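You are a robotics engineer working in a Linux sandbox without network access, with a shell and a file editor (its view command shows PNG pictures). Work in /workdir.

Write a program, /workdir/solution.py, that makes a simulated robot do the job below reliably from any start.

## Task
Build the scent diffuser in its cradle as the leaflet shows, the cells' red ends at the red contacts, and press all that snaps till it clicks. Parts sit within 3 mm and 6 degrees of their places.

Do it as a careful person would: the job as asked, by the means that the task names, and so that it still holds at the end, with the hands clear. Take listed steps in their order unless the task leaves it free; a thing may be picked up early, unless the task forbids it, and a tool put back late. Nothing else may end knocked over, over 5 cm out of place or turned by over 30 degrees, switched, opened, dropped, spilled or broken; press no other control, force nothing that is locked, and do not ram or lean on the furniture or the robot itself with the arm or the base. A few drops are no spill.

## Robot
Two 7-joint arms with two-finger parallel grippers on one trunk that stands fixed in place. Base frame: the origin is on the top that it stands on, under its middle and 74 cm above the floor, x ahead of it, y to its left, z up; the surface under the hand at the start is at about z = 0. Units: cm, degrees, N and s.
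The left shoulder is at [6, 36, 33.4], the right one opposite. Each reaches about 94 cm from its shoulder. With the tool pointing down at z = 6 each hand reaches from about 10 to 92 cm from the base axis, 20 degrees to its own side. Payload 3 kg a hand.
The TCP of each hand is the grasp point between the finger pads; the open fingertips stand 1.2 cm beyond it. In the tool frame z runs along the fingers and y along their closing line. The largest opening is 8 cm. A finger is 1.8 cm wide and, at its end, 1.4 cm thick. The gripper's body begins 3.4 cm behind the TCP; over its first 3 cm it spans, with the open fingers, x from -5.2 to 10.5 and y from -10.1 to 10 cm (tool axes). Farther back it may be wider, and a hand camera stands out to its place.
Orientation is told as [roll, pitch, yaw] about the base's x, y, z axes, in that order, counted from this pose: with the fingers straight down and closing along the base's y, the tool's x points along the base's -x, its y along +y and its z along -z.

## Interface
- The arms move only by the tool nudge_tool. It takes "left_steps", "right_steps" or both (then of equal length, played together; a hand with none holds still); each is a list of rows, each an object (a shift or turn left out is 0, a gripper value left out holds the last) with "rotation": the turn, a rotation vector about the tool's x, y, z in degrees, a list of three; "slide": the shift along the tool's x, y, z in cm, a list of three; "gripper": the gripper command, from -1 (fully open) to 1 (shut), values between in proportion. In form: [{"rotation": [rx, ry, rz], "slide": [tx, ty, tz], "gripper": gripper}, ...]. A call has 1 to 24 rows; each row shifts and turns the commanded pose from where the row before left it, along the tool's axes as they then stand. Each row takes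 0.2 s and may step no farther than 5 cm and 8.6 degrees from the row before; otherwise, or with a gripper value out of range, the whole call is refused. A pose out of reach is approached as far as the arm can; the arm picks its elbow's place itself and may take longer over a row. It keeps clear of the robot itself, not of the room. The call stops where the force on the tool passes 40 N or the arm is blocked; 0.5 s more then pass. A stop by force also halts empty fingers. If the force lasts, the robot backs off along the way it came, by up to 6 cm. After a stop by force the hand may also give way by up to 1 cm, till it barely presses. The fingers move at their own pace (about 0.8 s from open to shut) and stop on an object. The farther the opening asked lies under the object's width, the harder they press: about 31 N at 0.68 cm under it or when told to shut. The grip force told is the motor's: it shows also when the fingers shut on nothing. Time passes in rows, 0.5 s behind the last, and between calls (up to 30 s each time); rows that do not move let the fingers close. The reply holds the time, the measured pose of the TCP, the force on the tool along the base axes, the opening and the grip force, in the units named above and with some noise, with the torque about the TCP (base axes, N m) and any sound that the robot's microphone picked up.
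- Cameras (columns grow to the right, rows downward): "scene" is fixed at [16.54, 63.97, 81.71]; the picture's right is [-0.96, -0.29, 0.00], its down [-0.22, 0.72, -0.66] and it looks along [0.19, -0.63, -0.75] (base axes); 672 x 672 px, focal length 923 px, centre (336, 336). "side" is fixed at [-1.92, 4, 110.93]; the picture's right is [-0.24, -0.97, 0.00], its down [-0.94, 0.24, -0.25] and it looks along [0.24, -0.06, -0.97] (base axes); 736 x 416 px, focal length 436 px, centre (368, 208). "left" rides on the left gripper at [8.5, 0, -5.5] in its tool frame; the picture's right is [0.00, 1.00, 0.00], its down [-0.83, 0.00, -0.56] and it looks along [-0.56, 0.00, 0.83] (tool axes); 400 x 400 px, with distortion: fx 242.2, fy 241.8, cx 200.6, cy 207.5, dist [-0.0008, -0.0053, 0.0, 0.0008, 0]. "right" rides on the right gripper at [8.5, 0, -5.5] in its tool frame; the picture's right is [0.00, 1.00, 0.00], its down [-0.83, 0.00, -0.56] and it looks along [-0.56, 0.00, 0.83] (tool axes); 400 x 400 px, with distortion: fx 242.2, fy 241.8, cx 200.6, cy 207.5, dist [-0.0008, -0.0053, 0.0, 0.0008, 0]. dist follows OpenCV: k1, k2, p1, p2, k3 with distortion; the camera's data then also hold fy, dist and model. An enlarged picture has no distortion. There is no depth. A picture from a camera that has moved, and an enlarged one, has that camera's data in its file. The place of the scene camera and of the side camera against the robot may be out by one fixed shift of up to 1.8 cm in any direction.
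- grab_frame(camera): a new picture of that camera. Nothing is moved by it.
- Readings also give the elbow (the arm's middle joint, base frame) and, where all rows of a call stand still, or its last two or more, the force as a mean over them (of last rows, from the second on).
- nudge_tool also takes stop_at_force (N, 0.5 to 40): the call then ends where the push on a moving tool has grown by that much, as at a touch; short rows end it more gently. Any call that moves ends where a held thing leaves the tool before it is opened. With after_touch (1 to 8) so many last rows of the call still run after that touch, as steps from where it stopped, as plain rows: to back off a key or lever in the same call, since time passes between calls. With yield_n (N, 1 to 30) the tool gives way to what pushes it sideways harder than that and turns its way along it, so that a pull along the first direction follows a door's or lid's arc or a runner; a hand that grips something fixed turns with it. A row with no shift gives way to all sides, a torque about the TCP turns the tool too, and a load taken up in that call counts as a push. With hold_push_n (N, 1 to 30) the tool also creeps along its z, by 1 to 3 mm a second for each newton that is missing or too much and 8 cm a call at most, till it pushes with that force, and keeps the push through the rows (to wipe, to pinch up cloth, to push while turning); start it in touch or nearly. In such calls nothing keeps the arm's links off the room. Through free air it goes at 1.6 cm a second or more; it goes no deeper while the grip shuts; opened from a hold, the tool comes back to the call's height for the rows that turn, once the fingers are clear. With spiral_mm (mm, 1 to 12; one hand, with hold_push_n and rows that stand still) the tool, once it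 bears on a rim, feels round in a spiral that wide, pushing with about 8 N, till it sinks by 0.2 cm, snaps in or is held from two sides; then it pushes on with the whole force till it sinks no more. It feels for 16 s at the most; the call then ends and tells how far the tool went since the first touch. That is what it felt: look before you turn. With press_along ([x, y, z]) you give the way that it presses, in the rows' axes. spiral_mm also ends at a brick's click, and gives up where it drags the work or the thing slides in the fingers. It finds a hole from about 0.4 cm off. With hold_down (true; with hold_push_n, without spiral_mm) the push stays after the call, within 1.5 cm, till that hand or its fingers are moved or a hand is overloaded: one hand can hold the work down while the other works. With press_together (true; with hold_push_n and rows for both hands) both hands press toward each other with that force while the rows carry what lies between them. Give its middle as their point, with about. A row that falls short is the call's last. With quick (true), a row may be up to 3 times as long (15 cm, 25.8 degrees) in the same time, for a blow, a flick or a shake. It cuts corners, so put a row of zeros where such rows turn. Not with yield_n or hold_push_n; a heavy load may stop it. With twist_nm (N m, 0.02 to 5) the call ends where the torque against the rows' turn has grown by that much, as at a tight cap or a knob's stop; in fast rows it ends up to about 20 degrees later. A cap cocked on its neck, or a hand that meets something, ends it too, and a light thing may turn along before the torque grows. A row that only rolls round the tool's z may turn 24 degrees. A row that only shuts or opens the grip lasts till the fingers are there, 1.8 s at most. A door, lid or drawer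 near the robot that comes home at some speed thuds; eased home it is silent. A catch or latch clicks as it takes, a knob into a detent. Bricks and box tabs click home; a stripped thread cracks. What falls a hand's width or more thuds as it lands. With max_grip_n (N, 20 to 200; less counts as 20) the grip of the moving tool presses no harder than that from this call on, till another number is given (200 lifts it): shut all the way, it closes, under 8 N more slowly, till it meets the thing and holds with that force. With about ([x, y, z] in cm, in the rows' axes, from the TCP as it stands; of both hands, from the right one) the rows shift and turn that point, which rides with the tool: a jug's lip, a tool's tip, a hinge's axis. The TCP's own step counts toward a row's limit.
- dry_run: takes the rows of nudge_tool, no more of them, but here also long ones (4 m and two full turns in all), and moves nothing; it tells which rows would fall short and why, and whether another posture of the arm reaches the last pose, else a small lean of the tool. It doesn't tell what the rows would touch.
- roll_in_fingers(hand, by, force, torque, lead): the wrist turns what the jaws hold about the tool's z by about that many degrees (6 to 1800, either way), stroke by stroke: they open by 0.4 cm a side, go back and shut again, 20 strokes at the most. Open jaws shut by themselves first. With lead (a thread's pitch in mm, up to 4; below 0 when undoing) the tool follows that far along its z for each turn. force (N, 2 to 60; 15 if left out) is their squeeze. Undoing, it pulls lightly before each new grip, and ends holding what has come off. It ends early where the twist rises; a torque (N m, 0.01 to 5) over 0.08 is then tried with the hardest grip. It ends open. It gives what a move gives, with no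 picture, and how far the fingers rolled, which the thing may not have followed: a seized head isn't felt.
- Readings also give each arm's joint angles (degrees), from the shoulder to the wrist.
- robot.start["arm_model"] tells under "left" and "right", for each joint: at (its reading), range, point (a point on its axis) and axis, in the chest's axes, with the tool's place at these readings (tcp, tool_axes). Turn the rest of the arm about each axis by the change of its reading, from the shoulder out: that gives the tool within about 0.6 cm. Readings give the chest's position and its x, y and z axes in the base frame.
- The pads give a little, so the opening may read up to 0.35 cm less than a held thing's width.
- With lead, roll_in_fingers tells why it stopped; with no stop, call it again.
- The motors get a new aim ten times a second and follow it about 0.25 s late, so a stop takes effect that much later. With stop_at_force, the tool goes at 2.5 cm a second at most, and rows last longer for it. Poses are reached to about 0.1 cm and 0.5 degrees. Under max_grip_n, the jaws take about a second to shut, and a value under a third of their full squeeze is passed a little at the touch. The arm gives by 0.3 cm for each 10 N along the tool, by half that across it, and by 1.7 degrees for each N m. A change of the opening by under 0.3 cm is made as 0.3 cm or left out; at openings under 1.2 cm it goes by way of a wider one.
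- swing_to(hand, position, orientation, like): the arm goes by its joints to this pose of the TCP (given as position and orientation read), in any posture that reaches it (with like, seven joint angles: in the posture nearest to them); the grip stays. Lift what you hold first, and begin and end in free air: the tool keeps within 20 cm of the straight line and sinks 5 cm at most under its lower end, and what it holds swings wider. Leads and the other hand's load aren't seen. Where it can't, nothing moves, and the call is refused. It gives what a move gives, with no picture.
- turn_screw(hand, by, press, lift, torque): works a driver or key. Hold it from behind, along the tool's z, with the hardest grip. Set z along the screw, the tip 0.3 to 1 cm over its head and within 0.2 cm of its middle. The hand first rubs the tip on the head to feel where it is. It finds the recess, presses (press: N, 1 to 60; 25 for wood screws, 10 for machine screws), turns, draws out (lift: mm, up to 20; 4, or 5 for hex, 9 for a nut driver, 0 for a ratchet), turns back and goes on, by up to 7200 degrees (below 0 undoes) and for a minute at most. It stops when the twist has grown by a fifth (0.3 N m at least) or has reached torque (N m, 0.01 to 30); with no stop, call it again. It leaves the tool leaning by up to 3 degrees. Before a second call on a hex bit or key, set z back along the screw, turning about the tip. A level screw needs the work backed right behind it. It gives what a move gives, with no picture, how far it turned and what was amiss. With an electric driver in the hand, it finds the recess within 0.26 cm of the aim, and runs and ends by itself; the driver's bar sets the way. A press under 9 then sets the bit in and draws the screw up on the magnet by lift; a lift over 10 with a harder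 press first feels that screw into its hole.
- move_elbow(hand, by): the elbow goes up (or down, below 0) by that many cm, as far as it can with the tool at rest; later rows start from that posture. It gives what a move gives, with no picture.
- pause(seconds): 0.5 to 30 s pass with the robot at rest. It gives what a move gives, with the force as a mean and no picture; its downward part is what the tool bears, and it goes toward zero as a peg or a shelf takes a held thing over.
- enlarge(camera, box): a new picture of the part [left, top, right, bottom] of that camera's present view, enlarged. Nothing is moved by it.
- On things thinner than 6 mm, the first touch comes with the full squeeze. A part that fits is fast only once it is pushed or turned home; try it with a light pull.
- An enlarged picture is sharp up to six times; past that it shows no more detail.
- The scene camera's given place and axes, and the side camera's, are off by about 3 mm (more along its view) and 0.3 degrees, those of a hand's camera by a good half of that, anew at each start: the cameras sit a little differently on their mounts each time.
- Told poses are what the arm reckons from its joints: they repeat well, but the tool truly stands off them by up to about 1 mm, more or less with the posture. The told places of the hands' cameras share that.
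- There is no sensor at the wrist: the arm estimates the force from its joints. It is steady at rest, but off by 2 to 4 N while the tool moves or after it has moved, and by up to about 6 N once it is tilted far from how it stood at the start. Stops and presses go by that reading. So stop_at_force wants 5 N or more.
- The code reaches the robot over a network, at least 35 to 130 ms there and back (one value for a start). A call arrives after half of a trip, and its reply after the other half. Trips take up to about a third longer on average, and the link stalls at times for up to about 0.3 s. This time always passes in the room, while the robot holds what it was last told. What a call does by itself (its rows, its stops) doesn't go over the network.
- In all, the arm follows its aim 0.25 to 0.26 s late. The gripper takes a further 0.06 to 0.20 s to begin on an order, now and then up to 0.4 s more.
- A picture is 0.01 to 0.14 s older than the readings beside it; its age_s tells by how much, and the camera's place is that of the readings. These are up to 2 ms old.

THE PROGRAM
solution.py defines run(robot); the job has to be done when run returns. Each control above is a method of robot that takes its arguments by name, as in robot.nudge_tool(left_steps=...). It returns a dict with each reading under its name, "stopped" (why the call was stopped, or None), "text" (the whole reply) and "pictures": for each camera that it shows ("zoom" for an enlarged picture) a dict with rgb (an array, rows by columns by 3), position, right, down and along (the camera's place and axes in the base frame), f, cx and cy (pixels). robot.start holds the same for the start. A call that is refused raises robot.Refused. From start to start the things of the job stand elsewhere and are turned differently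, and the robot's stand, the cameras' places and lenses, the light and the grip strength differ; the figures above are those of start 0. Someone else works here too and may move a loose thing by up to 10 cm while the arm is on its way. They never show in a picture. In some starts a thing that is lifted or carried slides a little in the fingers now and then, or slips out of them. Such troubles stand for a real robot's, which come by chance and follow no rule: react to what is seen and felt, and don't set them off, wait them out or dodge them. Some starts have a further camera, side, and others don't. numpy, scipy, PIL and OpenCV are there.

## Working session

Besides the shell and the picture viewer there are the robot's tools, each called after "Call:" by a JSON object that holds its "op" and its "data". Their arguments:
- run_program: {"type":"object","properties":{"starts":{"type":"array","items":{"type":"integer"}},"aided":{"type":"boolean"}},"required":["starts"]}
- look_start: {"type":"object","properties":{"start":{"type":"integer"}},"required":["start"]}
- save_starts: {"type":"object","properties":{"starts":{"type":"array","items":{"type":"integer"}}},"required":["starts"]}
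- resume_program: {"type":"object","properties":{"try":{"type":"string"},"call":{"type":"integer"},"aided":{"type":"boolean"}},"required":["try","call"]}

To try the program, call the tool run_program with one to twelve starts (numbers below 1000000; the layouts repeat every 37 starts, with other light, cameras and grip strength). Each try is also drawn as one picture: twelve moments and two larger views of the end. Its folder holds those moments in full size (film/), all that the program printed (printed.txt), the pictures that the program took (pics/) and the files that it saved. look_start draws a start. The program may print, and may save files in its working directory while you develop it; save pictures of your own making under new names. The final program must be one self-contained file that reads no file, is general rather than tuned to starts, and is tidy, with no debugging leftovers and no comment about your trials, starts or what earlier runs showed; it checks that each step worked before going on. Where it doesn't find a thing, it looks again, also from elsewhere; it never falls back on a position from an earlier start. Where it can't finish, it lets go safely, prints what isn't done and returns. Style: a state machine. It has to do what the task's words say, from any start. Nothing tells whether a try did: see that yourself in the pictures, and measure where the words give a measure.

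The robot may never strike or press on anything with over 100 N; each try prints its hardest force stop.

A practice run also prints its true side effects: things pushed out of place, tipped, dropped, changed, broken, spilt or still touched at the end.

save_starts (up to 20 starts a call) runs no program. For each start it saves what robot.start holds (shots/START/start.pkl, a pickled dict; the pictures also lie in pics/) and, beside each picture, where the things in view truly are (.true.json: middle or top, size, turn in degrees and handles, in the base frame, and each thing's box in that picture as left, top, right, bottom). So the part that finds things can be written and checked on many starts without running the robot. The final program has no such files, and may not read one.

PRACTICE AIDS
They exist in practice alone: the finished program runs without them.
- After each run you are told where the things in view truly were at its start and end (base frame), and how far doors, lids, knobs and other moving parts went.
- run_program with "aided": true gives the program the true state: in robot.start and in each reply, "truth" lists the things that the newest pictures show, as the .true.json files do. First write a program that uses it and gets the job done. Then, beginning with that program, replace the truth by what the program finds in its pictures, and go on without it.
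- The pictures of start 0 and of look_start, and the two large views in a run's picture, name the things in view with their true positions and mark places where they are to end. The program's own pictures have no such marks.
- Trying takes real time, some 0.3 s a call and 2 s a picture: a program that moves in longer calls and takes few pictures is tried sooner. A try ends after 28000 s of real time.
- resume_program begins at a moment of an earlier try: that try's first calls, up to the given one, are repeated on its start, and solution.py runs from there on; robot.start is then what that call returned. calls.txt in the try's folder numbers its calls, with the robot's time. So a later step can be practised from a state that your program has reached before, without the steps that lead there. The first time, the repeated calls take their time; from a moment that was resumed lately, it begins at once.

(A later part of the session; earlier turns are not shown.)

View /workdir/tmp/v.png

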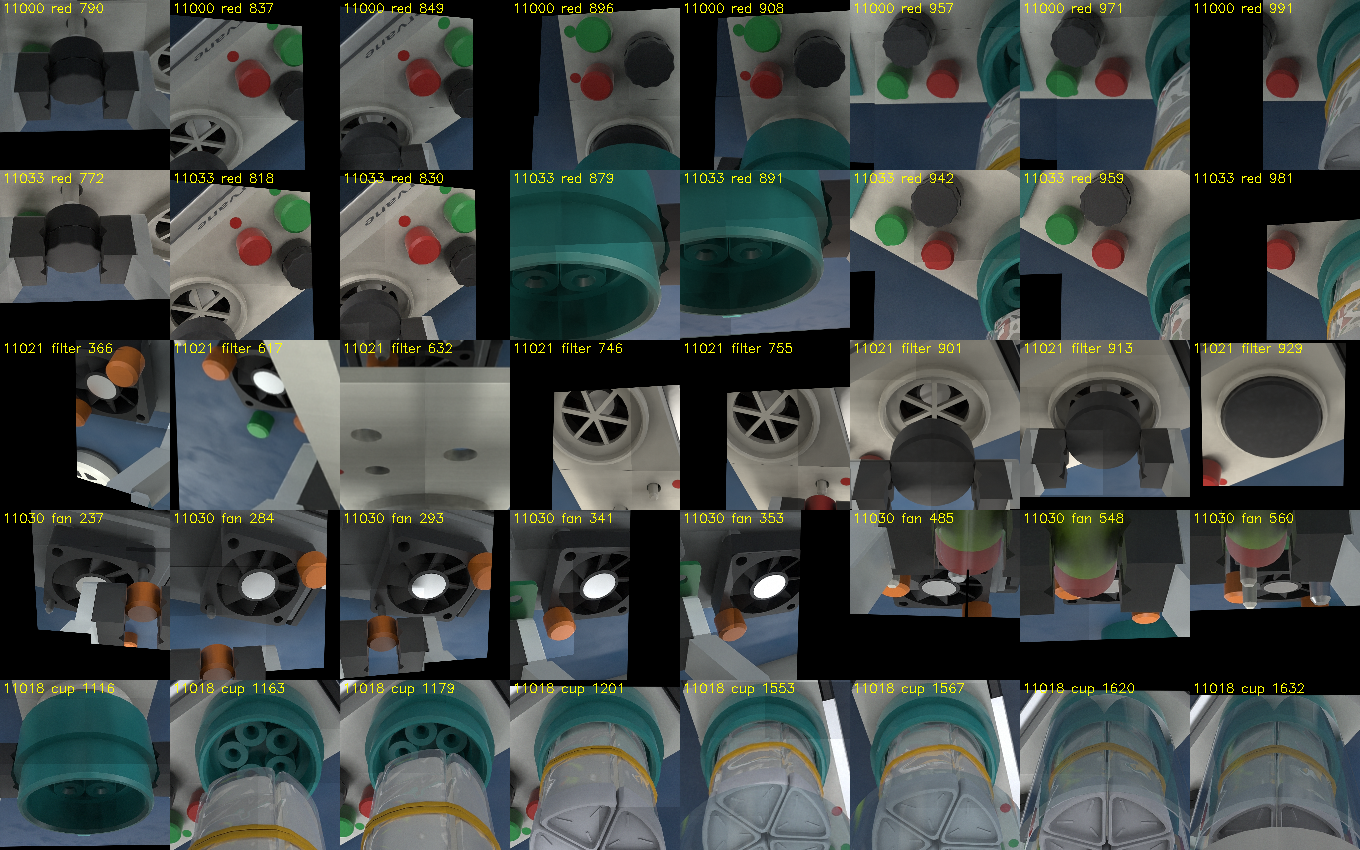

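```bash
cd /workdir && cmp solution.py tmp/solution_final_103.py && echo same && python -m py_compile solution.py && echo compiles && wc -l solution.py && grep -nE "open\(|pickle|imwrite|\.save\(|truth|np\.load|json" solution.py | head
```

```text
same
compiles
2487 solution.py
```

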